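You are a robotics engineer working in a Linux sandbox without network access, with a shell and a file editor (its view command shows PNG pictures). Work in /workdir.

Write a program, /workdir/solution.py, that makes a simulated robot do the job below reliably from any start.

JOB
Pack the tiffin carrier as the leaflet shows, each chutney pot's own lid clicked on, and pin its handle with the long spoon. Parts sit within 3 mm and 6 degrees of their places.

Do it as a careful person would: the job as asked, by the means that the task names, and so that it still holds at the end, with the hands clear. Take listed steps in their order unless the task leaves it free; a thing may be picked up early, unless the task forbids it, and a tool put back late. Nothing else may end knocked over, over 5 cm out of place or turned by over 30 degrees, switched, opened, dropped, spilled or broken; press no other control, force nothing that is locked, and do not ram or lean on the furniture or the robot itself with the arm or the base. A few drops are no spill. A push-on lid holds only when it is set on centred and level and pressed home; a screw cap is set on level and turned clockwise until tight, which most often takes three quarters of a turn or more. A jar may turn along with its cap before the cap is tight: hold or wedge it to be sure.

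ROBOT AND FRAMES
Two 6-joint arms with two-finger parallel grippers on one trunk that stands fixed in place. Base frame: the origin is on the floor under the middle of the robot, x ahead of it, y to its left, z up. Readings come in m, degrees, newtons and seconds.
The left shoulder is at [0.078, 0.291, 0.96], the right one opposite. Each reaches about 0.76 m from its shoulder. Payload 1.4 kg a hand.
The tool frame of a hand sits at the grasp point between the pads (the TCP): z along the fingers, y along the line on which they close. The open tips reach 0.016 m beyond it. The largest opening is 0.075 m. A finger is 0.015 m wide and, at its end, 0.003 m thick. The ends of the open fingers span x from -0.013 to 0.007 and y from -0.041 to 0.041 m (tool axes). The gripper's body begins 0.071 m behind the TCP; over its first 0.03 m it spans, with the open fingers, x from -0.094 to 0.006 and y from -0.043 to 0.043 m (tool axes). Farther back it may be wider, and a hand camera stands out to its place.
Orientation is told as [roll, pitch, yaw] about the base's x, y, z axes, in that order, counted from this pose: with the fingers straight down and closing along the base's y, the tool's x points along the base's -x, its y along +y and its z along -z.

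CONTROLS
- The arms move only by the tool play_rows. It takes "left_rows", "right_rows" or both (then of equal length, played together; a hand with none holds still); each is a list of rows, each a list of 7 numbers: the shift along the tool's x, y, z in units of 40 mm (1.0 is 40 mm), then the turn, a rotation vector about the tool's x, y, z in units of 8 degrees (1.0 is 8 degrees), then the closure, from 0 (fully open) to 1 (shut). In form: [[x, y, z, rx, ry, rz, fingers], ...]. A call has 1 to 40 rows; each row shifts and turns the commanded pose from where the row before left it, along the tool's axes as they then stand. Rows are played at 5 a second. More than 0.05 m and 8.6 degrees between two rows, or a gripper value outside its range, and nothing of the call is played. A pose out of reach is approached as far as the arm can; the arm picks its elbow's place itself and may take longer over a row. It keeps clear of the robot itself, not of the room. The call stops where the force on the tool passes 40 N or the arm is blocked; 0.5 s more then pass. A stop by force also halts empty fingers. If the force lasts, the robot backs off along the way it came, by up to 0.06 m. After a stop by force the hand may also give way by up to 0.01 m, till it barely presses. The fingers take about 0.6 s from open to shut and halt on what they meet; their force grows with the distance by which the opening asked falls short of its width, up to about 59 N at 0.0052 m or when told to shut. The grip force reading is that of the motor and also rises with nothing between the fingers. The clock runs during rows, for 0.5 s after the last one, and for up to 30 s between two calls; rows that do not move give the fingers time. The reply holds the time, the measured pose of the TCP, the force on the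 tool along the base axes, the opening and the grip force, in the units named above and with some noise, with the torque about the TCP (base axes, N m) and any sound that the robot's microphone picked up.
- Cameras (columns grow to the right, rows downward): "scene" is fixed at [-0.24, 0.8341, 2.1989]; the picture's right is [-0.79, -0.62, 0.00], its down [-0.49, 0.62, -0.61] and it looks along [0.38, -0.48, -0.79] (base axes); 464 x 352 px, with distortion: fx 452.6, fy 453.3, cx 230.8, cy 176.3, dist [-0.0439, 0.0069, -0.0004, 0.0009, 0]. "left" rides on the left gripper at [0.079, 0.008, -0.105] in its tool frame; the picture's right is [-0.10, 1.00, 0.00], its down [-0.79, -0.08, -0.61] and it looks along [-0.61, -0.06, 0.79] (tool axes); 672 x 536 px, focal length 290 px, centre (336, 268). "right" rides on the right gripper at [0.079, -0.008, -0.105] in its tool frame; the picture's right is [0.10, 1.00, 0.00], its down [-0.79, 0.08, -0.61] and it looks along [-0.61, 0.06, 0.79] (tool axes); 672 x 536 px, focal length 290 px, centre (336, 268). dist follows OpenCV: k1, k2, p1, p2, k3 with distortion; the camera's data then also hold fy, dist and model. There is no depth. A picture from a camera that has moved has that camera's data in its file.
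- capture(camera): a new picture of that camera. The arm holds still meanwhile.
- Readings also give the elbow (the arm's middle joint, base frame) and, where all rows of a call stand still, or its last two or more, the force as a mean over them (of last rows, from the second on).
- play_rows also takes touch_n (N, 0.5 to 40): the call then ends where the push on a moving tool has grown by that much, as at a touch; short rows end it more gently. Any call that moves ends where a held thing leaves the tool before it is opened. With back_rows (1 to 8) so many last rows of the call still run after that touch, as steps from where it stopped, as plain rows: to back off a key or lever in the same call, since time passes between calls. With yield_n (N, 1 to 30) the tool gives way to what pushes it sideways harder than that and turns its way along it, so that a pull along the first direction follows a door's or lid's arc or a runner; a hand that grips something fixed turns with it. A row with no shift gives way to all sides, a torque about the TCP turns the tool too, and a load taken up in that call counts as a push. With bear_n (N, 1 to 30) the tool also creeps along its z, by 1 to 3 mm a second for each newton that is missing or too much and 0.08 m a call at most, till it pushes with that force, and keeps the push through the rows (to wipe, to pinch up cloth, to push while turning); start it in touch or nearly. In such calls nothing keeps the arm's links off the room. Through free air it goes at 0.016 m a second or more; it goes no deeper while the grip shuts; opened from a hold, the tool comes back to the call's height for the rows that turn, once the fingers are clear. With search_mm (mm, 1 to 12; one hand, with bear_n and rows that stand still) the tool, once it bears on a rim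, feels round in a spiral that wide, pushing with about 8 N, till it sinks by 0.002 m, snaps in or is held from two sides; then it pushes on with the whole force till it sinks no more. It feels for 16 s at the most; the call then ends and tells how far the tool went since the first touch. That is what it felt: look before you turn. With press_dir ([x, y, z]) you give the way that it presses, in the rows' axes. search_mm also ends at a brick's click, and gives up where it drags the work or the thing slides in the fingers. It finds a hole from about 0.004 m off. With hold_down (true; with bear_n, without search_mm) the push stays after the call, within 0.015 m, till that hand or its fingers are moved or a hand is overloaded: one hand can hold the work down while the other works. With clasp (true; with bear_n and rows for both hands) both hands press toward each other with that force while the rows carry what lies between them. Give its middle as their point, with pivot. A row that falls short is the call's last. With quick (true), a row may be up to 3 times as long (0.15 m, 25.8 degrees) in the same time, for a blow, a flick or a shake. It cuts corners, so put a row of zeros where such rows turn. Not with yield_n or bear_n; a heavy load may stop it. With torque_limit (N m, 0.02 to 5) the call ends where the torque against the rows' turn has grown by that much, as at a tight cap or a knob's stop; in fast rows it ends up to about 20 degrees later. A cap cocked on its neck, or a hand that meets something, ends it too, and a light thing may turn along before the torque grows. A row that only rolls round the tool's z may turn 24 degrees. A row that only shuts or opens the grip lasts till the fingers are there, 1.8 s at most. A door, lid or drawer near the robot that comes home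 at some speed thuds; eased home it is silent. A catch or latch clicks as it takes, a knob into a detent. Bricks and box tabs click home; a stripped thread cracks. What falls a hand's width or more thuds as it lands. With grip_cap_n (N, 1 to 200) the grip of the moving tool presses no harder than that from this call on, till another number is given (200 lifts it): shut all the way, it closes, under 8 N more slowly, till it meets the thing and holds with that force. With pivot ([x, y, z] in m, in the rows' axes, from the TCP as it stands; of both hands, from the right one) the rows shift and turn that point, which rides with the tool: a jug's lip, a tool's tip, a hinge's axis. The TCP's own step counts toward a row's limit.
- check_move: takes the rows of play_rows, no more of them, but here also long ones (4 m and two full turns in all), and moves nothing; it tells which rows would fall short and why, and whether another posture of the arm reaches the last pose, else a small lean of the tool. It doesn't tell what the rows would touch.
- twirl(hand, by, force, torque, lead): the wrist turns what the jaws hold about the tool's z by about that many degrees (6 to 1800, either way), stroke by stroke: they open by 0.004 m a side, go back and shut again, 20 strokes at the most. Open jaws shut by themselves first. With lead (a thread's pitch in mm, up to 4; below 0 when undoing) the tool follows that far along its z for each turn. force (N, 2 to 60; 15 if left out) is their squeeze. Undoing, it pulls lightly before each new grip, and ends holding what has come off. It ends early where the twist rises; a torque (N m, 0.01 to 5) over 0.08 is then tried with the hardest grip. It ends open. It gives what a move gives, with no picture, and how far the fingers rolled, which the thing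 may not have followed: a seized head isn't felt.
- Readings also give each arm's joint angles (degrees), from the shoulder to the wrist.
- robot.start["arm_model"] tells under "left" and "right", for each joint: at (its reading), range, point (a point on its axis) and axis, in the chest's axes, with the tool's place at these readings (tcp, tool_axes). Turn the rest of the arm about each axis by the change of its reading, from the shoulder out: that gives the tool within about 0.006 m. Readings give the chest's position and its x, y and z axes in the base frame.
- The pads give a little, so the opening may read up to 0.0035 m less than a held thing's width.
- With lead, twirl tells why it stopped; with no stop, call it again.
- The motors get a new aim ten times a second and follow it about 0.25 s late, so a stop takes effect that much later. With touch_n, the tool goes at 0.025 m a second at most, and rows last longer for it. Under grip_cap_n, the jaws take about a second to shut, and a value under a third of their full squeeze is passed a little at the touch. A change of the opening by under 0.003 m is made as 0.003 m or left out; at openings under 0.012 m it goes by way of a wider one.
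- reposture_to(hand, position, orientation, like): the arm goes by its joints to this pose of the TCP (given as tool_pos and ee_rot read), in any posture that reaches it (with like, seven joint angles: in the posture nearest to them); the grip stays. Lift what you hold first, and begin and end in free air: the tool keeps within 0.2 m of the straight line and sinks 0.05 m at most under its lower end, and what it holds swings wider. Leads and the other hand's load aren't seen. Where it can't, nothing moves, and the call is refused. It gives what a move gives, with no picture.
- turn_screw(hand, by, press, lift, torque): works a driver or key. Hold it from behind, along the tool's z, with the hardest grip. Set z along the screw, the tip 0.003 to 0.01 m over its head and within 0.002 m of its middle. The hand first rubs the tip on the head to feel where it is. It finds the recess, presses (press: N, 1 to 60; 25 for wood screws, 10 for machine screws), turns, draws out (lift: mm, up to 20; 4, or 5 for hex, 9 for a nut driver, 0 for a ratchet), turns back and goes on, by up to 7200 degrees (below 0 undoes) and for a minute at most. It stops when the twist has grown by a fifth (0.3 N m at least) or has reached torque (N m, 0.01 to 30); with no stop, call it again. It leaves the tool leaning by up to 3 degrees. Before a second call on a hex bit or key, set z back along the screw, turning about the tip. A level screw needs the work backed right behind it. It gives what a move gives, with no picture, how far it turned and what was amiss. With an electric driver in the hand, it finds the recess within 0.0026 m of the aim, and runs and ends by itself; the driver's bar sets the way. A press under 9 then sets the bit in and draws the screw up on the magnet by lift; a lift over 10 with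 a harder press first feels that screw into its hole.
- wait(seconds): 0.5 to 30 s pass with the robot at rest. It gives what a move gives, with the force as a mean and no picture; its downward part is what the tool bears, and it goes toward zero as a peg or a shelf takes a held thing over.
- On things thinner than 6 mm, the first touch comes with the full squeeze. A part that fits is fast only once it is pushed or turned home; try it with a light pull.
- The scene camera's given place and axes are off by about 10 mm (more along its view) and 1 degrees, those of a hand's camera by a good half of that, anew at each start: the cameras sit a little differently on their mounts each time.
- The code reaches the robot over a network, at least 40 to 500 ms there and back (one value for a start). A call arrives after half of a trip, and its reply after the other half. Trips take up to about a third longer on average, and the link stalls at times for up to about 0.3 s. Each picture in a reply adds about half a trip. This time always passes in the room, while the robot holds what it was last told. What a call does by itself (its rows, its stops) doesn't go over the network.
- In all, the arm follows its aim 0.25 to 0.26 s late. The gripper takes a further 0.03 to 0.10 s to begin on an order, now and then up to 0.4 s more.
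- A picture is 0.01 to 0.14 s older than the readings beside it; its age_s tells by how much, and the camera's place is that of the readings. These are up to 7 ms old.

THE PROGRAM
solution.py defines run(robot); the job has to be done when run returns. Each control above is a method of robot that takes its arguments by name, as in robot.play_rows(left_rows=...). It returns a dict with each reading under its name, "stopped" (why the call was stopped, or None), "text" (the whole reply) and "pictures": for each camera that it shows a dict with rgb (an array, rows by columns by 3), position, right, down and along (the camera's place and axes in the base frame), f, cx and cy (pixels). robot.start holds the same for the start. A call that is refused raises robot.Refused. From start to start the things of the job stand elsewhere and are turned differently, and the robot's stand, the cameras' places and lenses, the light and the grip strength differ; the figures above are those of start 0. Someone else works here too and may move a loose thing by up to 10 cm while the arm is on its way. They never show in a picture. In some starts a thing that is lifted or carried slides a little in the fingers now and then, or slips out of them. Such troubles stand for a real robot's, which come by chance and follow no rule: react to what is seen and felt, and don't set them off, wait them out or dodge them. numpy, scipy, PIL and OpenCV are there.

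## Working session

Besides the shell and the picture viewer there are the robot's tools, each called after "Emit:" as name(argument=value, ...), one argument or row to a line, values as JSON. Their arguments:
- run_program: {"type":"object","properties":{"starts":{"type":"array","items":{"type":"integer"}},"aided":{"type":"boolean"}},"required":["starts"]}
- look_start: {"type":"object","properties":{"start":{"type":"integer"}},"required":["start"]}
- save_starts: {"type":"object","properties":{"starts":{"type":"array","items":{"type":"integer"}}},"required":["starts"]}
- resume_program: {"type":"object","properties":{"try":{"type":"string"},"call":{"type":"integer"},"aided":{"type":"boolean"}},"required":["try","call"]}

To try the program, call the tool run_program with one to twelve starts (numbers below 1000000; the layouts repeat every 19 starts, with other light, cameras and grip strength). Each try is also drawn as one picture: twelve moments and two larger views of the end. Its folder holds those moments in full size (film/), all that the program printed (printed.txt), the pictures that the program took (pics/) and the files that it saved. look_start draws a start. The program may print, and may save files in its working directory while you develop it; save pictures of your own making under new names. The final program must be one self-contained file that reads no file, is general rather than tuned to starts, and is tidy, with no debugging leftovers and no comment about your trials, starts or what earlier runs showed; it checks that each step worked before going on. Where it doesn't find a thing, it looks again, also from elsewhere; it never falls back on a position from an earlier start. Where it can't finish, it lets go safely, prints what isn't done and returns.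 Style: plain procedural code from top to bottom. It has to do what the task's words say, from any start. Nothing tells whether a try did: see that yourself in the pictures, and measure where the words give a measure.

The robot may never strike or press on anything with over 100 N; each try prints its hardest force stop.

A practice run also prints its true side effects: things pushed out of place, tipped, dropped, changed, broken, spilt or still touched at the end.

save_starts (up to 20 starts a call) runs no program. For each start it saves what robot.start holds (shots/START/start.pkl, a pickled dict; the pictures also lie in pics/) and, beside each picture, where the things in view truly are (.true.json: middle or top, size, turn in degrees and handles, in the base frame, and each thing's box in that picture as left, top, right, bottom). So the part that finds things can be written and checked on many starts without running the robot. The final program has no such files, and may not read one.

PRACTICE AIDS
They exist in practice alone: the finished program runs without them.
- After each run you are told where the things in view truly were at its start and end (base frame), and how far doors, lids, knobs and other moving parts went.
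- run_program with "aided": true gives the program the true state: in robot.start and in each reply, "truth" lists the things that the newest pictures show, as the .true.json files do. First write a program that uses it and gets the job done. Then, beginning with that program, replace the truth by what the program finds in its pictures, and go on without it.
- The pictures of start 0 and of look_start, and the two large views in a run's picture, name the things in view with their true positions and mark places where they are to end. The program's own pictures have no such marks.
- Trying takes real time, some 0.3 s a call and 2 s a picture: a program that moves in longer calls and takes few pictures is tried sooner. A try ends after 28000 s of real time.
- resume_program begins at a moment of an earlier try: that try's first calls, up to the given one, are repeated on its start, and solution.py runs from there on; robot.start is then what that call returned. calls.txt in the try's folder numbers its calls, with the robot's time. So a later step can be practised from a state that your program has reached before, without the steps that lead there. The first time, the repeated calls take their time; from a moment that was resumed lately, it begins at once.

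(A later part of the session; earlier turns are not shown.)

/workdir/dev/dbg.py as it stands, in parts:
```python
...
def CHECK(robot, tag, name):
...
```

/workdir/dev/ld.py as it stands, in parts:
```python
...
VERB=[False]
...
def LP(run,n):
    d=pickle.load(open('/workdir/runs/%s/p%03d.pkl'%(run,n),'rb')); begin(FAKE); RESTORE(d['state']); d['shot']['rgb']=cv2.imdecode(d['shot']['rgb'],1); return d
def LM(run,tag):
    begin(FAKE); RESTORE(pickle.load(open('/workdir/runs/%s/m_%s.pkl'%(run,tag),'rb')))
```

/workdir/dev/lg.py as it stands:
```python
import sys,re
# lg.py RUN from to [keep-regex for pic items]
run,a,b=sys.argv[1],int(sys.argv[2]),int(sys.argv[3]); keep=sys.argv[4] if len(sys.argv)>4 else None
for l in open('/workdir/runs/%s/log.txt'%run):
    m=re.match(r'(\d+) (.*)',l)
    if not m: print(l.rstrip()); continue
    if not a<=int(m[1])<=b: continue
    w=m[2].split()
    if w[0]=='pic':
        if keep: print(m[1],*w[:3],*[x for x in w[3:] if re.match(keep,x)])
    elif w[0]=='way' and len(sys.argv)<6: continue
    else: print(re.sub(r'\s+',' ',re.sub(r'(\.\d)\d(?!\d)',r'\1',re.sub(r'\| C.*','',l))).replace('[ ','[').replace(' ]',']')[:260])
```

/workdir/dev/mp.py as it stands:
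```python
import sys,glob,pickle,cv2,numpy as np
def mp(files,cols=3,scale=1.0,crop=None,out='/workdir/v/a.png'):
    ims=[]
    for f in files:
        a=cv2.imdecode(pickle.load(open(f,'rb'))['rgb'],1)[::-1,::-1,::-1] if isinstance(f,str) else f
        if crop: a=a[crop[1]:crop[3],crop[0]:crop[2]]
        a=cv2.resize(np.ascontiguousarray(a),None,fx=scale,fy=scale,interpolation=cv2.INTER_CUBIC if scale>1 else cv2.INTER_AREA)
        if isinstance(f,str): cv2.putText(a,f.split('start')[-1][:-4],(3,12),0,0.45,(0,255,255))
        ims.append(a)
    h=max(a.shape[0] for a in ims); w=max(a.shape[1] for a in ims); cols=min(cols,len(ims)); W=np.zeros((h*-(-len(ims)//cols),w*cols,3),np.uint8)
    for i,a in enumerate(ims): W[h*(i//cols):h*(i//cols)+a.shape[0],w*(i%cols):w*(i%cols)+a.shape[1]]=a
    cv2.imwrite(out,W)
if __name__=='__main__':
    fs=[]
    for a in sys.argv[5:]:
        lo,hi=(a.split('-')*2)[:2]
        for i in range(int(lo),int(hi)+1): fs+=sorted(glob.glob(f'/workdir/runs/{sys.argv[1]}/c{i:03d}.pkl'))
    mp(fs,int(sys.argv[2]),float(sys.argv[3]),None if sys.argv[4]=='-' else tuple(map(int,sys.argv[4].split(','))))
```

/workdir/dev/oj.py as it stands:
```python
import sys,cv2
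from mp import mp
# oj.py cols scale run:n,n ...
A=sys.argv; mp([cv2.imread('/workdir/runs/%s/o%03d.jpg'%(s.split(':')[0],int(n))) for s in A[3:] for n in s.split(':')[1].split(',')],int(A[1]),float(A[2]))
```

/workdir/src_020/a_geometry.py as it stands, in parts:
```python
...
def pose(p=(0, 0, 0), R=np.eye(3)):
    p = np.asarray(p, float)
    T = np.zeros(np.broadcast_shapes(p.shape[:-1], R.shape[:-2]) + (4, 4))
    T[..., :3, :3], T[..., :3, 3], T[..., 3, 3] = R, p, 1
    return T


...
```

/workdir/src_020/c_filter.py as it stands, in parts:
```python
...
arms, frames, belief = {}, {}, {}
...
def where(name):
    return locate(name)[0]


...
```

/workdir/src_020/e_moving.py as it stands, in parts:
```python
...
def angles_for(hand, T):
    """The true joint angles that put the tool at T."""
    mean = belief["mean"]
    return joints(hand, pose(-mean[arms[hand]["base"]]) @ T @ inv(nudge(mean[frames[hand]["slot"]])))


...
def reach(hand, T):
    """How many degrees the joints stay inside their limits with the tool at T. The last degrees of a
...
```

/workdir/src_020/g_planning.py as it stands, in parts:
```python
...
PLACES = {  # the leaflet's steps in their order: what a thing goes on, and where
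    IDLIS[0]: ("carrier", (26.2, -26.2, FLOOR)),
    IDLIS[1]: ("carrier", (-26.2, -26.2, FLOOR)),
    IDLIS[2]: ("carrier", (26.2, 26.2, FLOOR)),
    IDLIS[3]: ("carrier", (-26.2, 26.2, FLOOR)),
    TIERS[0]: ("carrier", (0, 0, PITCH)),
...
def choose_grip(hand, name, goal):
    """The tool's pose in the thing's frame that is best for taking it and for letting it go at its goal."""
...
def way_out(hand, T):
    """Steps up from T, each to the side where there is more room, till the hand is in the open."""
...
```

```bash
cd /workdir/dev; python3 oj.py 3 0.9 020_start34:189,190,191,192,193,194; for s in 19 25 27 28 33 35 37; do echo "## $s"; awk '/STEP spoon/{f=1} f' ../runs/020_start$s/log.txt | grep -E "grip plan|lag|lined|MISHAP|MOVED|opened|inspected" | sed 's/| C.*//; s/  */ /g' | cut -c1-120 | awk '/lag.*\[30.5/{g=1} g||/grip plan|MISHAP/'; done
```

```text
## 19
514 grip plan spoon right style/gap,spare x2 [ 0. -10. 0. 50. 36.6 5.8 12.6]
555 lag 0.2 [30.5 0. 0. ] [ 0.77 -0.11 1.47]
556 MOVED spoon 0.44 1
560 CHECK lined up spo true(50.0 1.5 147.8 t1) mine(48.8 -0.7 147.9 t0.3) 
561 lag 0.7 [22.5 0. 0. ] [ 0.67 -0.62 1.78]
562 MOVED spoon 0.44 1
566 CHECK lined up spo true(41.6 0.1 147.8 t1) mine(40.9 0.3 147.5 t0.1) 
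567 lag -0.6 [13. 0. 0.] [0.11 0.65 1.29]
569 CHECK opened spo true(31.4 -0.2 146.8 t0) mine(30.6 0.1 148.0 t0.0) 
572 CHECK inspected lid true(0.2 1.0 122.5 t0) mine(0.7 0.8 123.0 t0.2) han true(-1.0 0.2 132.0 t0) mine(-0.2 0.2 132.4 
574 grip plan spoon right style/gap,spare x2 [180. 25. 0. 30.5 10.4 18.1 15. ]
585 MISHAP the left arm fell short
588 CHECK opened spo true(31.4 -0.3 146.8 t0) mine(31.7 -0.6 148.0 t0.0) 
590 grip plan spoon right style/gap,spare x2 [180. 25. 0. 30.8 9.6 18.1 15.1]
598 MISHAP the left arm fell short
601 CHECK opened spo true(31.4 -0.4 146.8 t0) mine(31.3 -0.3 148.0 t0.0) 
603 grip plan spoon right style/gap,spare x2 [180. 25. 0. 30.6 9.8 18.1 15. ]
619 CHECK lined up spo true(29.3 -1.1 147.8 t0) mine(28.0 -0.2 147.8 t0.1) 
620 lag -1.2 [0. 0. 0.] [0.33 1.23 0.77]
622 CHECK opened spo true(18.2 -0.2 146.8 t0) mine(17.1 0.5 148.0 t0.0) 
625 CHECK inspected lid true(0.2 1.0 122.5 t0) mine(0.5 0.8 123.2 t0.2) han true(-1.0 0.2 132.0 t0) mine(-0.3 0.3 132.6 
## 25
576 grip plan spoon right style/gap,spare x2 [ 0. 0. 0. 50. 42.2 6. 12. ]
587 MISHAP stopped in row 7 (right hand): the held thing left the tool; the commanded pose is now the measured one
594 grip plan spoon right style/gap,spare x2 [ 0. 0. 0. 50. 42.2 6. 12. ]
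626 lag -0.3 [30.5 0. 0. ] [-0.5 0.21 -0.01]
631 CHECK lined up spo true(48.7 -0.0 147.8 t2) mine(48.8 0.2 148.6 t0.1) 
632 lag -0.8 [22.5 0. 0. ] [-0.25 0.82 -0.61]
637 CHECK lined up spo true(39.5 -0.5 148.8 t2) mine(40.8 0.5 148.4 t0.1) 
638 lag -1.0 [13. 0. 0.] [-1.34 0.75 -0.29]
640 CHECK opened spo true(30.1 -2.0 146.8 t0) mine(30.1 -1.1 148.0 t0.0) 
643 CHECK inspected lid true(-0.0 -0.0 122.5 t0) mine(0.9 0.3 123.0 t0.2) han true(-1.0 0.2 132.0 t0) mine(-0.4 0.4 132.
644 MISHAP the left arm fell short
646 grip plan spoon right style/gap,spare x2 [180. 20. 0. 24.6 16.3 13.9 20.2]
663 CHECK lined up spo true(28.4 0.3 147.8 t0) mine(28.8 0.2 147.9 t0.2) 
664 lag 0.0 [0. 0. 0.] [-0.61 -0.14 -0.09]
666 CHECK opened spo true(18.1 -1.0 146.8 t0) mine(18.1 -1.0 148.0 t0.0) 
669 CHECK inspected lid true(0.0 0.0 122.5 t0) mine(0.9 0.3 123.0 t0.2) han true(-1.0 0.2 132.0 t0) mine(-0.3 0.4 132.4 
## 27
542 grip plan spoon right style/gap,spare x2 [180. 30. 0. 50. 20.2 5.9 24.8]
585 lag -0.2 [30.5 0. 0. ] [-0.66 0.04 -1.15]
593 CHECK lined up spo true(50.0 0.9 148.8 t0) mine(48.7 0.1 148.4 t0.2) 
594 lag -0.3 [22.5 0. 0. ] [-0.33 0.27 -0.37]
601 CHECK lined up spo true(40.8 0.6 147.8 t0) mine(40.7 -0.2 147.4 t0.1) 
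602 lag 6.0 [13. 0. 0.] [ 1.18 -5.89 -0.88]
608 CHECK lined up spo true(42.0 1.4 147.8 t0) mine(40.9 0.3 147.3 t0.1) 
609 lag -1.0 [13. 0. 0.] [ 0.21 1.05 -0.8 ]
611 CHECK opened spo true(31.9 2.2 146.8 t0) mine(30.1 1.1 148.0 t0.0) 
614 CHECK inspected lid true(0.2 1.0 122.5 t0) mine(0.3 0.5 123.0 t0.4) han true(-0.8 1.2 132.0 t0) mine(-0.2 0.9 132.6 
616 grip plan spoon right style/gap,spare x2 [180. 20. 0. 24.9 15.8 13.6 19.4]
633 CHECK lined up spo true(29.6 0.6 147.8 t1) mine(28.2 -0.4 147.9 t0.4) 
634 lag 0.8 [0. 0. 0.] [ 0.75 -0.66 -0.54]
636 CHECK opened spo true(20.4 0.3 146.8 t0) mine(18.3 0.5 148.0 t0.0) 
639 CHECK inspected lid true(0.2 1.0 122.5 t0) mine(0.3 0.5 123.0 t0.4) han true(-0.8 1.2 132.0 t0) mine(-0.2 0.8 132.7 
## 28
585 grip plan spoon right style/gap,spare x2 [180. 30. 0. 50. 25.2 5.4 34.1]
623 lag 0.2 [30.5 0. 0. ] [-0.65 -0.35 -1.03]
629 CHECK lined up spo true(48.8 0.1 147.8 t1) mine(49.1 0.2 147.5 t0.0) 
630 lag -0.1 [22.5 0. 0. ] [0.14 0.12 0.3 ]
633 CHECK lined up spo true(40.8 0.6 148.8 t1) mine(40.8 0.3 148.1 t0.3) 
634 lag 0.7 [13. 0. 0.] [ 0.27 -0.64 0.25]
636 CHECK opened spo true(31.6 0.3 146.8 t0) mine(30.3 1.7 148.0 t0.0) 
639 CHECK inspected lid true(0.0 0.0 122.5 t0) mine(-0.4 -0.1 122.8 t0.3) han true(0.0 0.0 132.0 t0) mine(0.1 0.6 132.3 
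641 grip plan spoon right style/gap,spare x2 [180. 20. 0. 25.2 22.8 13.4 26.6]
660 CHECK lined up spo true(29.4 -0.4 147.8 t0) mine(28.5 0.3 148.3 t0.0) 
661 lag -0.6 [0. 0. 0.] [ 0.52 0.71 -0.87]
663 CHECK opened spo true(18.2 -0.3 146.8 t0) mine(17.0 1.4 148.0 t0.0) 
666 CHECK inspected lid true(0.0 0.0 122.5 t0) mine(-0.3 -0.2 122.8 t0.3) han true(0.0 0.0 132.0 t0) mine(0.2 0.5 132.3 
## 33
558 grip plan spoon right style/gap,spare x2 [ 0. -10. 0. 50. 47.4 5.8 12.7]
603 lag -1.7 [30.5 0. 0. ] [-0.28 1.7 -0.72]
608 CHECK lined up spo true(49.3 -1.3 147.8 t2) mine(48.7 -0.4 148.1 t0.4) 
609 lag -0.7 [22.5 0. 0. ] [0.27 0.73 0.47]
613 CHECK lined up spo true(40.3 -1.0 147.8 t2) mine(40.7 0.2 147.6 t0.1) 
614 lag 0.3 [13. 0. 0.] [ 0.66 -0.25 0.1 ]
616 CHECK opened spo true(31.4 0.4 146.8 t0) mine(30.9 1.6 148.0 t0.0) 
619 CHECK inspected lid true(1.0 -0.1 122.5 t0) mine(1.4 0.8 122.9 t0.0) han true(0.0 0.0 132.0 t0) mine(0.5 0.3 132.4 t
621 grip plan spoon right style/gap,spare x2 [180. 20. 0. 24.2 25.1 13.1 29.4]
634 MISHAP the left arm fell short
637 CHECK opened spo true(31.4 0.4 146.8 t0) mine(31.5 1.8 148.0 t0.0) 
639 grip plan spoon right style/gap,spare x2 [180. 20. 0. 25.2 24.7 13.2 29.4]
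656 CHECK lined up spo true(29.3 -0.3 147.8 t0) mine(28.3 0.3 148.5 t0.0) 
657 lag 0.8 [0. 0. 0.] [-0.19 -0.89 -1.28]
659 CHECK opened spo true(19.1 -0.8 146.8 t0) mine(17.7 0.5 148.0 t0.0) 
662 CHECK inspected lid true(1.0 -0.1 122.5 t0) mine(1.4 0.7 122.9 t0.1) han true(0.0 0.0 132.0 t0) mine(0.5 0.2 132.4 t
## 35
623 grip plan spoon right style/gap,spare x2 [ 0. 0. 0. 50. 48.3 6. 17.6]
664 lag -0.9 [30.5 0. 0. ] [0.04 0.96 0.82]
670 CHECK lined up spo true(48.7 -0.4 147.8 t0) mine(48.9 -0.0 148.4 t0.1) 
671 lag 1.6 [22.5 0. 0. ] [ 1.22 -1.4 0.94]
672 MOVED spoon 0.37 3
675 CHECK lined up spo true(41.9 1.7 146.8 t0) mine(41.7 -0.2 147.6 t0.1) 
676 lag 4.9 [13. 0. 0.] [-0.58 -5.13 0.2 ]
678 MOVED spoon 0.42 1
686 CHECK lined up spo true(41.9 1.6 146.8 t1) mine(41.1 -1.0 147.5 t0.2) 
687 lag 5.7 [13. 0. 0.] [-0.65 -5.88 0.24]
703 CHECK lined up spo true(41.9 1.6 146.8 t1) mine(40.5 -1.1 148.6 t0.3) 
704 lag 4.8 [13. 0. 0.] [-0.05 -4.85 1.6 ]
716 CHECK lined up spo true(42.1 2.6 146.8 t0) mine(40.4 -1.1 146.8 t0.2) 
717 lag 4.8 [13. 0. 0.] [-0.15 -4.95 -0.67]
733 CHECK lined up spo true(42.9 1.4 149.8 t1) mine(41.2 -0.8 150.3 t0.6) 
734 lag 1.4 [13. 0. 0.] [-0.16 -1.43 1.02]
736 CHECK opened spo true(34.9 1.9 146.8 t0) mine(31.9 3.4 148.0 t0.0) 
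739 CHECK inspected lid true(0.0 0.0 122.5 t0) mine(-0.0 0.2 123.0 t0.2) han true(-1.0 0.2 132.0 t0) mine(-0.1 -0.1 132.
741 grip plan spoon right style/gap,spare x2 [180. 20. 0. 28.1 17.8 13.6 22.3]
745 MOVED spoon 0.56 1
761 CHECK lined up spo true(29.2 -1.5 148.8 t1) mine(28.1 -0.1 148.3 t0.2) 
762 lag -0.2 [0. 0. 0.] [ 0.02 0.16 -0.87]
764 CHECK opened spo true(19.2 -0.6 146.8 t0) mine(18.0 -0.1 148.0 t0.0) 
767 CHECK inspected lid true(0.0 0.0 122.5 t0) mine(-0.1 0.2 123.0 t0.1) han true(0.0 0.0 132.0 t0) mine(-0.2 0.0 132.5 
## 37
564 grip plan spoon right style/gap,spare x2 [180. 30. 0. 50. 30.1 5.7 26. ]
608 lag -0.8 [30.5 0. 0. ] [-1.52 0.55 -0.78]
615 CHECK lined up spo true(48.0 1.3 148.8 t1) mine(48.1 0.5 148.1 t0.1) 
616 lag -0.1 [22.5 0. 0. ] [ 0.5 0.23 -1.58]
622 CHECK lined up spo true(40.6 -0.4 146.8 t1) mine(41.4 0.3 147.8 t0.2) 
623 lag -0.3 [13. 0. 0.] [ 0.1 0.29 -0.81]
625 CHECK opened spo true(31.6 0.3 146.8 t0) mine(30.0 1.5 148.0 t0.0) 
628 CHECK inspected lid true(0.2 1.0 122.5 t0) mine(0.3 1.8 122.9 t0.1) han true(0.2 1.0 132.0 t0) mine(0.2 0.9 132.4 t0
630 grip plan spoon right style/gap,spare x2 [180. 25. 0. 29.4 18.1 17.7 22.5]
655 CHECK lined up spo true(28.4 -0.3 147.8 t0) mine(28.5 -0.1 147.5 t0.1) 
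656 lag 0.9 [0. 0. 0.] [-0.09 -0.93 -1.33]
658 CHECK opened spo true(19.4 0.4 146.8 t0) mine(17.8 2.3 148.0 t0.0) 
661 CHECK inspected lid true(0.2 1.0 122.5 t0) mine(0.3 1.8 122.9 t0.1) han true(0.2 1.0 132.0 t0) mine(0.2 0.9 132.5 t0
```

View /workdir/v/a.png

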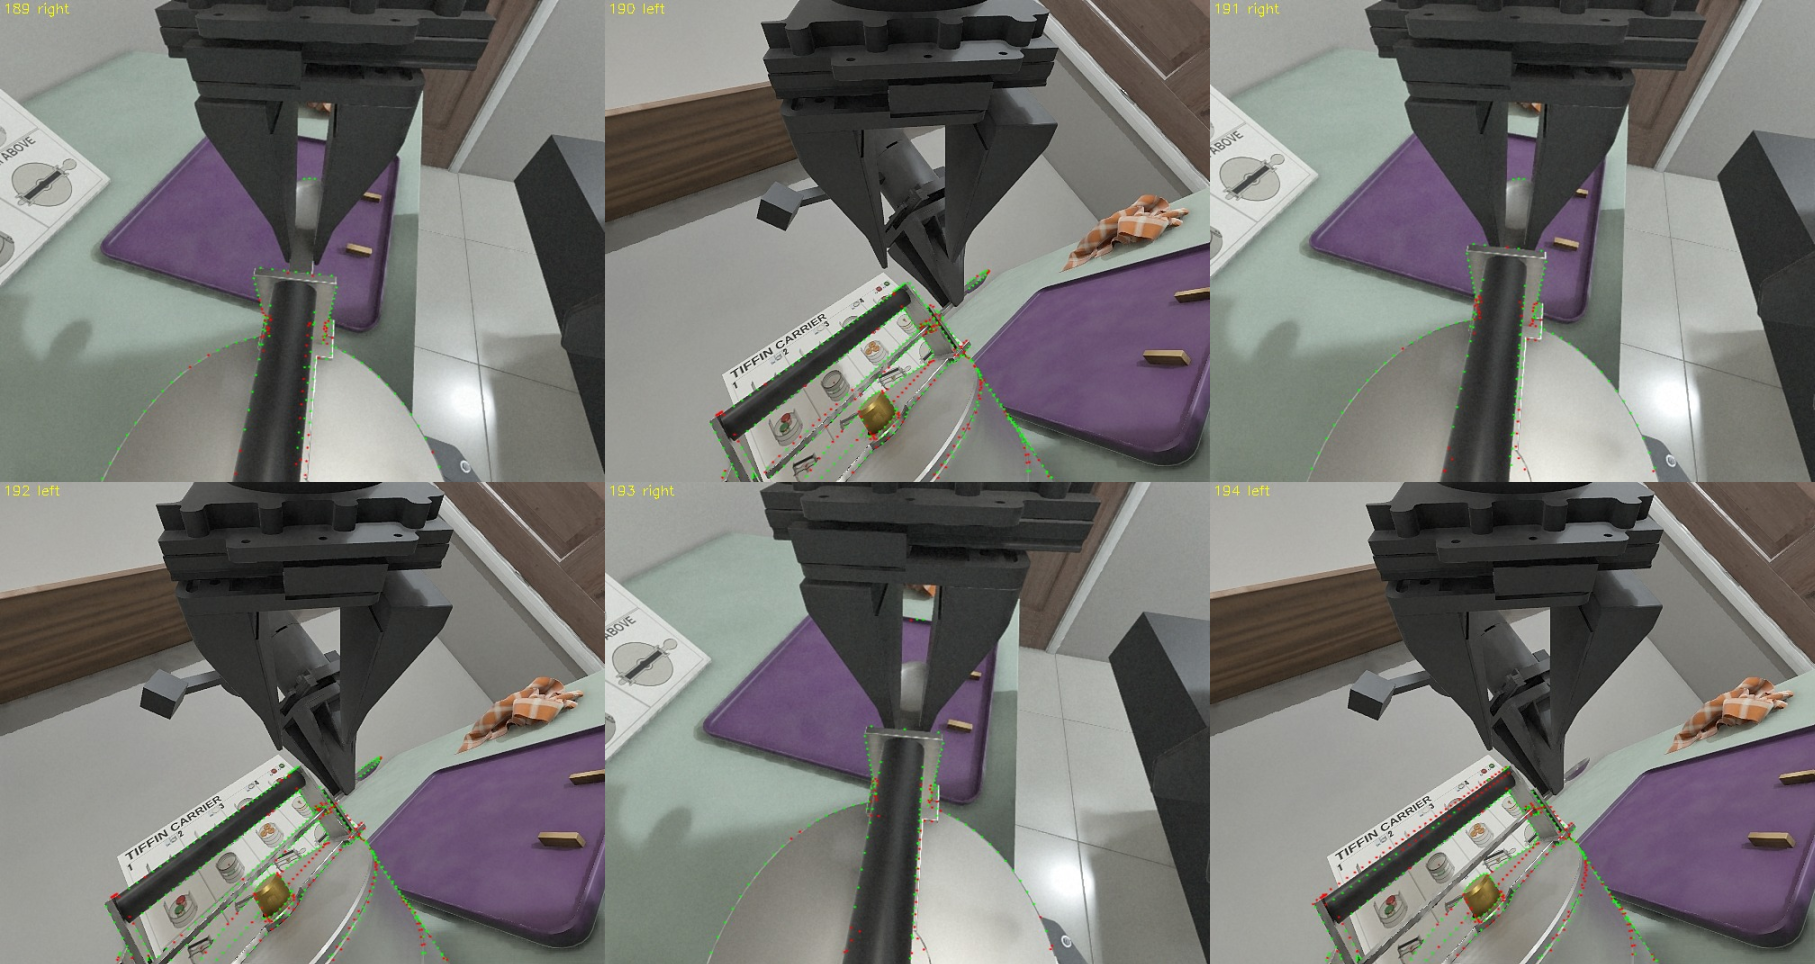

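```bash
cd /workdir/dev; grep -h " lag " ../runs/020_*/log.txt | sed 's/[][]/ /g' | awk '{k=$4" "$6; n[k]++; if($3>=2.5) b[k]++} END{for(k in n) print k, n[k], b[k]+0}' | sort -n; python3 lg.py 020_start25 575 594 spo; python3 lg.py 020_start25 78 92; grep -E "^(58[3-7]) " ../runs/020_start25/moves.txt | cut -c1-250
```

```text
0. 0. 7 0
0. 0.5 24 0
0. 1. 8 0
0. 12. 8 0
0. 22. 8 0
0. 3. 19 4
0. 34. 9 1
13. 0. 13 6
22.5 0. 8 0
30.5 0. 9 1
151. 0. 10 0
159. 0. 11 1
575 pic 185 left
575 tilt handle 0.5 z 132.3 
575 CHECK inspected lid true(-0.0 -0.0 122.5 t0) mine(0.9 0.3 123.1 t0.2) han true(-1.0 0.2 132.0 t0) mine(-0.8 0.5 132.1 t0.2) 
575 ===== handle clock 1349.3 cpu 100 
575 STEP spoon 1 
575 travel left [330. 350. 950.] legs 1 tried 0 ends [50. 50.] 
576 grip plan spoon right style/gap,spare x2 [0. 0. 0. 50. 42.2 6. 12.] 
577 grip right 30.0 200 -> 31.0 0.0 
577 travel right [381.2 -334.1 803.6] legs 2 tried 5 ends [15.4 30.1] 
580 pic 186 right spo:0.88:1.2:4
583 pic 187 right spo:0.92:0.6:4
585 settle right 2 [-0.7 0.2 -0.4] [0.0 0.0 0.0] 
586 grip right 0.0 200 -> 10.9 54.8 
587 !! stopped in row 7 (right hand): the held thing left the tool; the commanded pose is now the measured one ['stopped in row 7 (right hand): the held thing left the tool; the commanded pose is now the measured one'] 
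587 MISHAP stopped in row 7 (right hand): the held thing left the tool; the commanded pose is now the measured one 
587 STEP spoon 2 
588 grip right 0.0 200 -> 0.0 41.2 
589 grip right 75.0 200 -> 74.9 0.0 
589 travel right [330.0 -279.8 968.2] legs 1 tried 0 ends [32.0 50.] 
591 pic 188 right spo:0.88:1.2:6
592 grip right 75.0 200 -> 74.9 0.0 
592 travel right [344.9 -316.7 937.8] legs 1 tried 0 ends [50. 50.] 
594 pic 189 right spo:0.89:0.8:4
594 STEP spoon 3 
594 grip plan spoon right style/gap,spare x2 [0. 0. 0. 50. 42.2 6. 12.] 
78 settle right 3 [-0.5 0.4 -0.1 -0.5 0.4 -0.1] [0.0 0.1 -0.0] 
79 CHECK lined up fiid true(23.7 -27.4 10.4 t10) mine(24.1 -27.3 10.4 t9.9) 
80 grip right 52.6 200 -> 52.8 0.1 
81 CHECK opened fiid true(28.1 -25.2 4.4 t0) mine(25.3 -26.2 3.7 t0.0) 
83 travel right [435.2 -11.0 878.3] legs 2 tried 8 ends [13.9 36.8] 
85 travel right [407.5 -0.3 938.5] legs 3 tried 1 ends [36.8 40.2] 
87 CHECK inspected fiid true(28.1 -25.2 4.4 t0) mine(28.2 -24.7 3.8 t0.0) 
87 ===== first idli clock 232.1 cpu 23 
87 STEP first idli 2 
87 grip plan first idli right style/gap,spare x2 [0. -10. 0. 3.8 8.9 6.2 3.6] 
88 grip right 51.3 200 -> 52.8 0.0 
88 travel right [376.5 -20.2 884.5] legs 0 tried 999 FAILED ends [37.5 15.9] 
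88 MISHAP the right hand has no free way 
88 STEP first idli 3 
88 grip plan first idli right style/gap,spare x2 [0. -10. 0. 3.8 8.9 6.2 3.6] 
89 grip right 51.3 200 -> 52.8 0.1 
89 travel right [376.5 -20.2 884.5] legs 0 tried 999 FAILED ends [37.5 15.9] 
89 MISHAP the right hand has no free way 
89 STEP first idli 4 
89 grip plan first idli right style/gap,spare x2 [0. -10. 0. 3.8 8.9 6.2 3.6] 
90 grip right 51.3 200 -> 52.8 0.1 
90 travel right [376.5 -20.2 884.5] legs 0 tried 999 FAILED ends [37.5 15.9] 
90 MISHAP the right hand has no free way 
90 STEP second idli 1 
90 grip plan second idli right style/gap,spare x2 [0. 5. 0. 24.5 40.5 3.4 16.8] 
91 grip right 64.0 200 -> 63.7 0.2 
91 travel right [444.8 -166.0 799.5] legs 3 tried 12 ends [32.1 23.1] 
584 drive right 1 miss [ 0.04  0.07 -0.32  0.2   0.01 -0.05] way [-0.1  0.5 -1.   0.   0.2 -0.1] sag [-0.04 -0.2  -0.01  0.01  0.02 -0.08] ld [-0. -0.  0. -0.] err [-1.3  0.4 -0.6] F [-0.2  0.1  0.2] op 31.0 
585 drive right 1 miss [-0.04  0.02 -0.19  0.14  0.02  0.01] way [-0.   0.4 -1.   1.   0.  -0.2] sag [-0.03 -0.18 -0.09  0.06  0.03 -0.1 ] ld [-0. -0.  0. -0.] err [-0.8  0.2 -0.5] F [ 0.1  1.  -0.1] op 31.0 
```

```bash
cd /workdir/dev; cat ld.py; cat t19.py; cat t13.py
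```

```text
import glob,pickle,cv2,numpy as np,os
src=''.join(open(f).read() for f in sorted(glob.glob('/workdir/src/[a-z]_*.py')))
if 'def run(' not in src: src+='\ndef run(r): pass\n'
os.chdir('/tmp')
exec(src+open('/workdir/dev/dbg.py').read())
VERB=[False]
def LOG(*a,file=None):
    if VERB[0]: print(*a)
study=_study
FAKE={h+k:v for h in ("left","right") for k,v in dict(_tool_pos=[.3,0,.95],_ee_rot=[0,0,0],_opening=.075,_force=[0,0,0],_finger_force=0).items()}
def LP(run,n):
    d=pickle.load(open('/workdir/runs/%s/p%03d.pkl'%(run,n),'rb')); begin(FAKE); RESTORE(d['state']); d['shot']['rgb']=cv2.imdecode(d['shot']['rgb'],1); return d
def LM(run,tag):
    begin(FAKE); RESTORE(pickle.load(open('/workdir/runs/%s/m_%s.pkl'%(run,tag),'rb')))
from ld import *
import ld,re,sys,time
class Done(Exception): pass
def dr(r,h,p,*a):
    P=pose_at(h,p); c=clearance(h,P,obstacles(h)); DEV['res']='rows %d minclear %.0f zmax %.0f'%(len(p),c.min(),P[:,2,3].max()); raise Done
ld.drive=dr; L=[]; K=[]; ld.LOG=lambda *a,**k: L.append(a)
for s in sys.argv[1:]:
    run='019_start'+s
    for n,h,name in re.findall(r'pic (\d+) (\w+)[^\n]*\n\d+ in hand ([a-z ]+) ',open('/workdir/runs/%s/log.txt'%run).read()):
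        d=LP(run,int(n)); study(h,d['shot'])
        if not arms[h]['holds']: continue
        base,spot=(None,frames['carrier']['handy']) if name=='carrier' else (PLACES[name][0],pose(PLACES[name][1])); t=time.time()
        try: place(None,h,base,spot)
        except Done: r=DEV['res']
        except RuntimeError as e: r=e
        K.append(L[-1][6])
        if L[-1][6]>200: print(s,n,name,*L[-1][3:],r,'%.1fs'%(time.time()-t))
print(np.percentile(K,[50,75,90,97,100]))
from mp import mp
from ld import *
import sys
# t13.py name point R k cols run:n,n run:n ...
def crop(run,m,name,pt,R,k,draw=True):
    d=LP(run,m); h=d['hand']; pic=study(h,d['shot'],[n for n in THINGS if frames[n]['on'] in SIDE or n in(name,'carrier')])
    u=project(pic,apply(inv(where((h,'camera')))@where(name),[pt]))[0]; u=np.clip([671-u[0],535-u[1]],R,[672-R,536-R]).astype(int)
    a=DRAW(pic,d['shot']['rgb'],k); a=a[(u[1]-R)*k:(u[1]+R)*k,(u[0]-R)*k:(u[0]+R)*k].copy(); cv2.putText(a,'%s %d %s'%(run[9:],m,h),(3,14),0,0.5,(0,255,255)); return a
if __name__=='__main__':
    A=sys.argv; mp([crop(s.split(':')[0],int(n),A[1],eval(A[2]),int(A[3]),int(A[4])) for s in A[6:] for n in s.split(':')[1].split(',')],int(A[5]))
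```

```bash
cd /workdir/dev; cat > t22.py <<'E'
from ld import *
import ld
VERB[0]=True
for run,n in (('020_start25',None),('020_start19',None)):
    LM(run,'first_idli')
    name='first idli'; h='right'
    hold=choose_grip(h,name,where('carrier')@pose(PLACES[name][1]))
    arms[h]['opening']=52.8
    w=way_out(h,where(name)@hold); print(reach(h,w).round(1)); print(angles_for(h,w[[0,-1]]), angles_for(h,where(h)))
a=LP('020_start25',187); b=LP('020_start25',188)
for d in a,b: print([t for t in d['truth'] if 'spoon' in t['name']])
E
python3 t22.py; python3 lg.py 020_start27 170 200; python3 t13.py spoon "(55,0,12)" 70 4 3 020_start25:187,191 020_start34:178
```

```text
grip plan first idli right style/gap,spare x2 [  0.  -10.    0.    3.8   8.9   6.2   3.6]
way 25 [ -6.   10.5 120. ] -14.0 [-6 -1  2  2  4  4  5  6  6  7  8  8  9  9  9  9  9  9  9  9  9 10 11 13 16]
[11.5 11.4 11.2 11.  10.7  9.9  8.8  8.   6.8  6.   4.9  4.1  3.   2.6  1.7  0.4 -0.8 -1.4 -2.  -2.1 -2.7 -3.3 -3.5 -4.8 -5.5]
[[40.43 66.47 53.95 69.62 90.98 -7.46]
 [39.71 63.5  32.23 94.26 88.59  6.  ]] [38.42 47.5  46.22 79.93 94.83 38.05]
grip plan first idli right style/gap,spare x2 [ 0.  -5.   0.   2.6 10.9  4.   4.9]
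way 24 [ -6.  12. 115.] -16.0 [-6 -1  1  2  3  3  4  5  5  6  6  7  8  8  8  8  7  7  8  8  8 10 12 15]
[13.7 13.5 13.3 12.6 11.9 11.1  9.9  9.6  8.8  7.6  6.4  5.6  4.4  3.7  3.   2.3  1.7  1.6  0.5  0.3 -0.3 -1.  -1.6 -2.3]
[[39.09 64.51 57.   63.6  90.5  -8.62]
 [38.74 60.73 37.87 86.46 89.14  6.57]] [ 40.27  40.55  65.39  61.3  100.13  39.02]
[{'name': 'long tiffin spoon', 'centre': [0.385, -0.279, 0.754], 'size': [0.218, 0.031, 0.007], 'yaw': -89.0, 'tilt': 0, 'foot_top_z': [0.751, 0.757]}]
[{'name': 'long tiffin spoon', 'centre': [0.385, -0.282, 0.754], 'size': [0.218, 0.031, 0.007], 'yaw': -89.0, 'tilt': 0, 'foot_top_z': [0.751, 0.757]}]
171 settle right 3 [-0.5 -0.2 -0.4] [0.0 0.2 0.0] 
172 grip right 0.0 3.5 -> 42.9 5.7 
174 in hand fourth idli [-0.7 -0.0 -0.0] [0.2 1. -0.] 
174 release fourth idli [3. 11. 112.] 0.4 [] 
174 travel right [422.3 51.4 849.5] legs 3 tried 13 ends [24.5 15.7] 
177 CHECK top foid true(-26.9 30.4 89.4 t10) mine(-26.4 30.1 89.3 t10.0) 
181 settle right 2 [0.3 0.1 1.0 0.3 0.1 1.0] [0.1 -0.1 -0.0] 
182 CHECK lined up foid true(-25.1 29.1 11.4 t10) mine(-25.1 27.7 11.6 t10.0) 
183 grip right 50.4 200 -> 50.9 0.0 
184 CHECK opened foid true(-27.5 27.5 3.4 t0) mine(-26.3 26.4 3.7 t0.0) 
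186 travel right [397.6 18.6 910.2] legs 2 tried 3 ends [13.6 35.6] 
188 travel right [393.5 23.5 910.2] legs 1 tried 0 ends [35.6 37.5] 
190 CHECK inspected fiid true(26.8 -25.3 3.4 t0) mine(26.0 -26.5 3.9 t0.2) seid true(-26.1 -25.7 3.4 t0) mine(-26.8 -26.4 3.7 t0.1) thid true(27.1 25.5 3.4 t0) mine(27.3 25.4 3.5 t0.3) foid true(-27.5 27.5 3.4 t0) mine(-27.2 27.9 3.6 t0.2) 
190 ===== fourth idli clock 431.3 cpu 42 
190 STEP fourth idli 2 
190 MISHAP the right hand has no grip on the fourth idli 
190 STEP first tier 1 
190 travel right [330. -350. 950.] legs 3 tried 4 ends [36.4 50.] 
192 grip plan first tier left style/gap,spare x2 [0. 10. 0. 28.7 20. 14.9 36.4] 
193 grip left 21.0 200 -> 20.5 0.1 
193 travel left [552.2 367.8 826.5] legs 1 tried 0 ends [50. 18.0] 
199 settle left 1 [-0.0 0.2 -0.0] [-0.1 -0.1 -0.0] 
200 grip left 0.0 200 -> 3.8 58.1 
```

View /workdir/v/a.png

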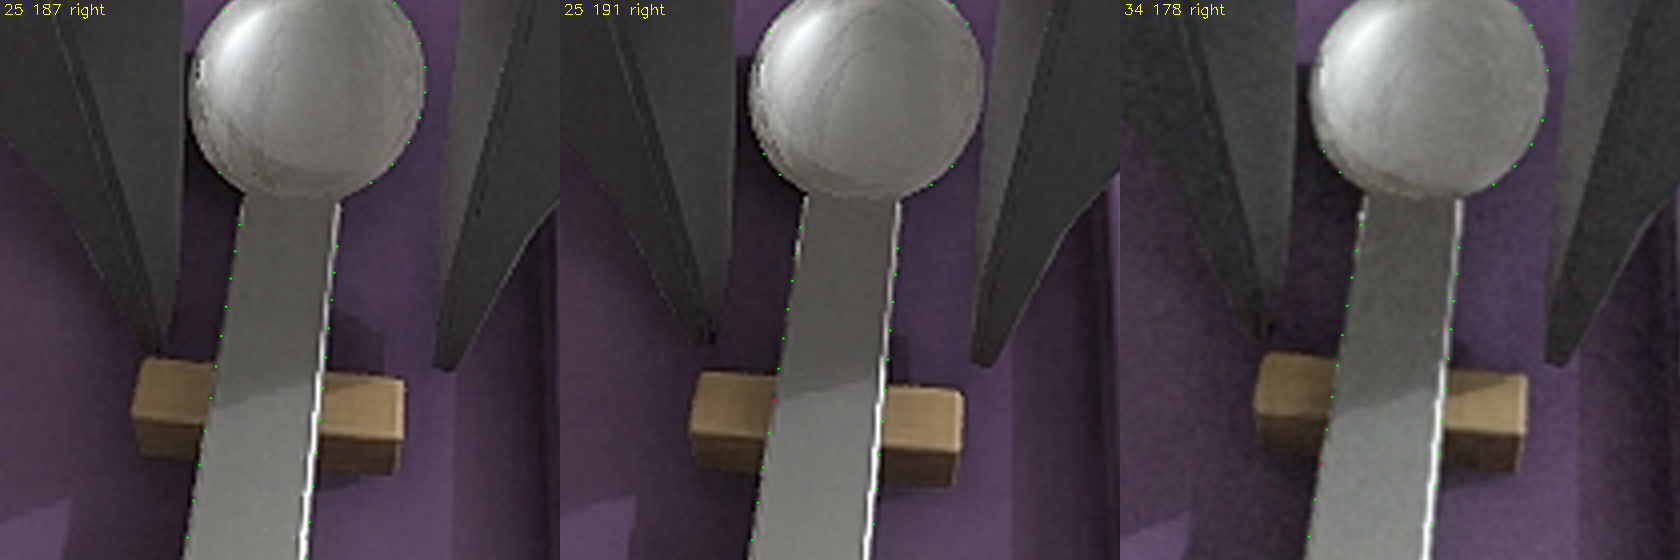

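```bash
cd /workdir/dev; cat > t23.py <<'E'
from ld import *
import re,sys
# release statistics: shift of food between lined-up and rest, in horizontal tool axes
rows=[]
for run in sorted(sum([glob.glob('/workdir/runs/%s_*'%r) for r in sys.argv[1:]],[])):
    L=open(run+'/log.txt').read().split('\n'); pic=None
    for i,l in enumerate(L):
        if m:=re.match(r'\d+ pic (\d+)',l): pic=int(m[1])
        if m:=re.match(r'\d+ STEP (.*) (\d+)',l): name,tr=m[1],int(m[2])
        if m:=re.match(r'\d+ grip plan .*\[(.*)\]',l): plan=[float(v) for v in m[1].split()]
        if (m:=re.match(r'\d+ CHECK lined up \w\w(id|va|po) true\((\S+) (\S+) (\S+) t(\S+)\) mine\((\S+) (\S+) (\S+) t(\S+)\)',l)) and (o:=re.match(r'\d+ CHECK opened \w+ true\((\S+) (\S+) (\S+)',L[i+2])):
            v=np.array([float(x) for x in m.groups()[1:]]); e=np.array([float(x) for x in o.groups()]); op=float(L[i+1].split()[-2])
            d=LP(run.split('/')[-1],pic); h=d['hand']; C=inv(where('carrier')); H=C@where(h); M=C@where(name)
            y=H[:3,1]*[1,1,0]; y/=norm(y); x=np.cross(Z,y); R=np.array([x[:2],y[:2]])
            t=np.degrees(R@M[:2,2]); g=np.array(PLACES[name][1][:2])
            rows.append((name,tr,plan[1],*t,*(R@(v[:2]-v[4:6])),v[2]-v[6],*(R@(e[:2]-v[:2])),*(R@(e[:2]-g)),op,run[-11:]))
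pickle.dump(rows,open('/tmp/rel.pkl','wb'))
import collections
G=collections.defaultdict(list)
for r in rows: G[(r[0],int(5*round(r[4]/5)))].append(r[2:-1])
print('name tiltY n | lean tx ty | est err xyz | shift xy | final err xy | op ;; sd')
for k,v in sorted(G.items()):
    v=np.array(v); print(k,len(v),v.mean(0).round(1),v.std(0)[3:10].round(1))
E
python3 t23.py 019 020
```

```text
name tiltY n | lean tx ty | est err xyz | shift xy | final err xy | op ;; sd
('first idli', 0) 8 [ 0.  -0.  -0.1  0.  -0.3  0.2  0.  -0.1  0.  -0.2 49.8] [0.6 0.6 0.6 0.6 0.3 0.6 0.6]
('first idli', 5) 8 [-6.9 -0.1  4.8  0.3 -0.7  0.6  0.4 -1.3  1.  -1.1 52.5] [0.4 0.3 0.7 0.5 0.4 0.7 0.6]
('first idli', 10) 8 [ 2.5 -0.   9.8 -0.  -0.4  0.2 -0.2 -3.4 -0.2 -2.  51.2] [0.5 0.5 0.2 0.7 1.2 0.8 1.1]
('first vada', -5) 8 [ 6.9  0.  -5.1  0.9 -0.2  0.2 -0.   1.   0.9 -0.2 56.7] [0.7 0.7 1.3 0.5 0.5 0.7 1. ]
('first vada', 0) 10 [ 6.5  0.1 -0.   0.8 -0.   0.8 -0.2  0.1  0.6  0.2 56.2] [0.8 0.7 0.6 0.8 0.6 0.9 1.1]
('fourth idli', -10) 12 [ 28.8   0.1 -10.    0.1  -0.8  -0.3  -0.1   2.4  -0.1   0.2  49.4] [0.6 0.9 0.4 0.4 0.5 0.7 1. ]
('fourth idli', -5) 4 [27.5  0.1 -5.1  0.4  0.3 -0.2 -0.2  0.9  0.4  0.3 49.2] [0.3 0.3 0.4 0.3 0.6 1.  0.7]
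('green pot', 0) 17 [ 5.3 -0.   0.1  0.5  0.2  0.3 -0.   0.1  0.6  0.4 53.8] [0.5 0.6 0.7 0.3 0.3 0.6 0.7]
('red pot', 0) 22 [28.6  0.   0.2  1.6  0.4  0.2  0.1  0.1  1.7  0.4 56.1] [2.3 0.5 1.2 0.5 0.4 2.3 0.6]
('second idli', 0) 3 [ 5.   0.  -0.1 -1.4 -0.1  1.1 -0.2 -0.4 -1.2 -0.5 48.9] [0.5 0.5 0.5 1.3 0.8 1.4 0.8]
('second idli', 5) 15 [ 5.   0.   5.   0.   0.2 -0.   0.2 -1.1  0.4 -0.1 49.4] [0.7 0.5 0.3 0.5 0.4 0.8 0.4]
('second idli', 10) 2 [30.   0.1 10.  -1.3  0.6 -0.2 -0.2 -2.2 -1.8  0.1 49.5] [0.3 0.3 0.2 0.  0.  0.  0.2]
('second vada', 0) 9 [36.1 -0.1 -0.   0.9  0.  -0.5  0.   0.   1.   0.1 58. ] [0.7 0.6 0.6 0.2 0.4 0.7 0.5]
('second vada', 5) 6 [32.5 -0.   5.   0.4  0.3 -0.4 -0.5 -1.  -0.4  0.2 56.8] [0.4 0.6 0.5 0.7 0.3 1.  0.4]
('third idli', -5) 2 [ 0.   0.2 -5.1  1.1 -0.3  0.8  0.2  0.5  1.4 -0.6 48.8] [0.1 0.1 0.  0.2 0.5 0.  0.1]
('third idli', 0) 5 [-3.   0.   0.  -0.1 -0.1  0.7 -0.  -0.5 -0.1 -0.5 48.9] [0.6 0.6 0.8 0.5 0.4 0.7 0.5]
('third idli', 5) 6 [36.7  0.1  5.   1.4  0.2  1.2 -1.1 -1.6  0.5 -0.8 50.5] [2.  0.4 2.  1.6 0.8 0.6 1.1]
('third idli', 10) 8 [31.2 -0.  10.1  0.2 -0.9 -0.4  0.3 -1.8  0.5 -1.  51. ] [0.5 0.6 0.4 0.6 0.5 0.9 0.7]
('third vada', 0) 15 [33.3  0.  -0.   0.4 -0.  -0.4 -0.2  0.   0.3 -0.1 58.6] [0.6 0.7 0.6 0.4 0.3 0.6 0.7]
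```

```bash
cd /workdir/dev; cat > t24.py <<'E'
import re,sys,glob,collections,numpy as np
np.set_printoptions(precision=2,suppress=True,linewidth=200)
G=collections.defaultdict(list)
for run in sorted(sum([glob.glob('/workdir/runs/%s_*'%r) for r in sys.argv[1:]],[])):
    last={}
    for l in open(run+'/log.txt'):
        if 'CHECK inspected' in l:
            for m in re.finditer(r'(\w+) true\((\S+) (\S+) (\S+) t\S+\) mine\((\S+) (\S+) (\S+) t',l):
                v=np.array([float(x) for x in m.groups()[1:]]); last[m[1]]=v[:3]-v[3:]
    for k,v in last.items(): G[k].append(v)
for k,v in G.items(): v=np.array(v); print(k,len(v),'bias',v.mean(0),'sd',v.std(0),'max',np.linalg.norm(v[:,:2],axis=1).max().round(1))
E
python3 t24.py 019 020; ls ../runs/020_start19 | grep -v -E "^[op][0-9]" ; cat ../runs/020_start19/printed.txt | tail -5; python3 lg.py 020_start25 360 382 'car|seti'; python3 lg.py 020_start35 462 484
```

```text
fiid 16 bias [ 0.02  0.19 -0.38] sd [0.39 0.59 0.25] max 1.4
seid 16 bias [-0.09  0.14 -0.31] sd [0.4  0.5  0.12] max 1.2
thid 16 bias [-0.07 -0.11 -0.03] sd [0.53 0.6  0.12] max 1.5
foid 16 bias [-0.05 -0.4  -0.21] sd [0.68 0.41 0.08] max 2.2
fiti 16 bias [-0.07 -0.09 -0.27] sd [0.42 0.41 0.25] max 1.3
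repo 16 bias [-0.21 -0.52  0.11] sd [0.4  1.53 0.14] max 5.6
grpo 16 bias [-0.31  0.2  -0.08] sd [0.82 0.65 0.25] max 2.5
grca 15 bias [-0.44  0.28 -0.5 ] sd [1.45 0.65 0.42] max 5.4
seti 15 bias [-0.13 -0.06 -0.25] sd [0.39 0.34 0.1 ] max 1.0
fiva 15 bias [ 0.09 -0.25  0.16] sd [0.31 0.52 0.17] max 1.3
seva 15 bias [ 0.36 -0.27  0.07] sd [0.46 0.5  0.24] max 1.3
thva 15 bias [ 0.01 -0.44  0.36] sd [0.37 0.55 0.18] max 1.2
lid 14 bias [-0.26 -0.22 -0.56] sd [0.44 0.71 0.26] max 1.4
han 14 bias [-0.11 -0.08 -0.59] sd [0.46 0.37 0.23] max 1.0
spo 10 bias [ 0.44 -0.24 -0.08] sd [0.44 1.22 0.54] max 2.2
reca 6 bias [-0.15  0.12 -0.18] sd [0.29 0.22 0.18] max 0.6
calls.txt
events.pkl
film
film.png
finds.txt
log.txt
m_carrier.pkl
m_end.pkl
m_first_idli.pkl
m_first_tier.pkl
m_first_vada.pkl
m_fourth_idli.pkl
m_green_cap.pkl
m_green_pot.pkl
m_handle.pkl
m_lid.pkl
m_red_cap.pkl
m_red_pot.pkl
m_second_idli.pkl
m_second_tier.pkl
m_second_vada.pkl
m_spoon.pkl
m_surveyed.pkl
m_third_idli.pkl
m_third_vada.pkl
moves.txt
pics
printed.txt
rec.pkl
solution.py
Mishap: the right hand has no free way
Mishap: the left arm fell short
Mishap: the left arm fell short
The carrier is packed and pinned.
real 1410 cpu 111 pics 204
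360 pic 121 left seti:0.78:1.9:9
363 pic 122 left seti:0.81:1.4:10 car:0.68:2.5:1
363 settle left 0 [0.2 -0.1 0.4] [-0.0 -0.2 -0.0] 
364 grip left 0.0 200 -> 3.6 55.0 
366 pic 123 left seti:0.7:2.3:13
366 in hand second tier [-0.9 -0.0 -0.6] [-0.7 0.2 3.7] 
366 release second tier [0. 0. 56.] 0.0 [] 
366 travel left [281.8 -23.8 877.6] legs 3 tried 101 ends [37.1 13.6] 
369 travel right [419.3 -140.9 950.6] legs 1 tried 0 ends [50. 50.] 
371 pic 124 right car:0.78:1.4:2 seti:0.73:1.3:3
372 pic 125 left car:0.76:0.8:3 seti:0.75:1.0:3
372 CHECK top seti true(0.6 -54.9 100.0 t0) mine(1.2 -54.7 100.4 t0.2) 
374 pic 126 left car:0.72:1.6:3 seti:0.78:0.3:2
375 pic 127 right car:0.74:1.8:1 seti:0.72:1.1:2
379 MISHAP something is in the left hand's way 
379 STEP second tier 2 
380 grip left 0.0 200 -> 3.6 55.2 
382 travel right [330. -350. 950.] legs 1 tried 0 ends [33.6 50.] 
462 grip right 70.0 200 -> 69.7 0.1 
462 travel right [531.3 -439.2 797.5] legs 2 tried 2 ends [34.4 14.4] 
470 settle right 2 [-0.3 -1.0 -0.1] [-0.1 0.1 -0.1] 
471 grip right 0.0 3.5 -> 46.3 6.1 
473 in hand second vada [-0.9 0.0 -0.2] [0.0 1.0 -0.2] 
473 release second vada [-0. -0. -132.] 0.1 [] 
473 travel right [393.8 -15.4 904.4] legs 2 tried 1 ends [22.7 17.] 
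476 CHECK top seva true(-26.2 -16.8 144.0 t1) mine(-26.6 -16.8 144.1 t0.4) 
481 MISHAP something is in the right hand's way 
481 STEP second vada 2 
482 grip right 0.0 3.5 -> 46.5 6.3 
484 release second vada [0. 0. 8.] 0.0 [] 
484 travel right [530.3 -440.0 802.6] legs 3 tried 3 ends [14.3 30.6] 
```

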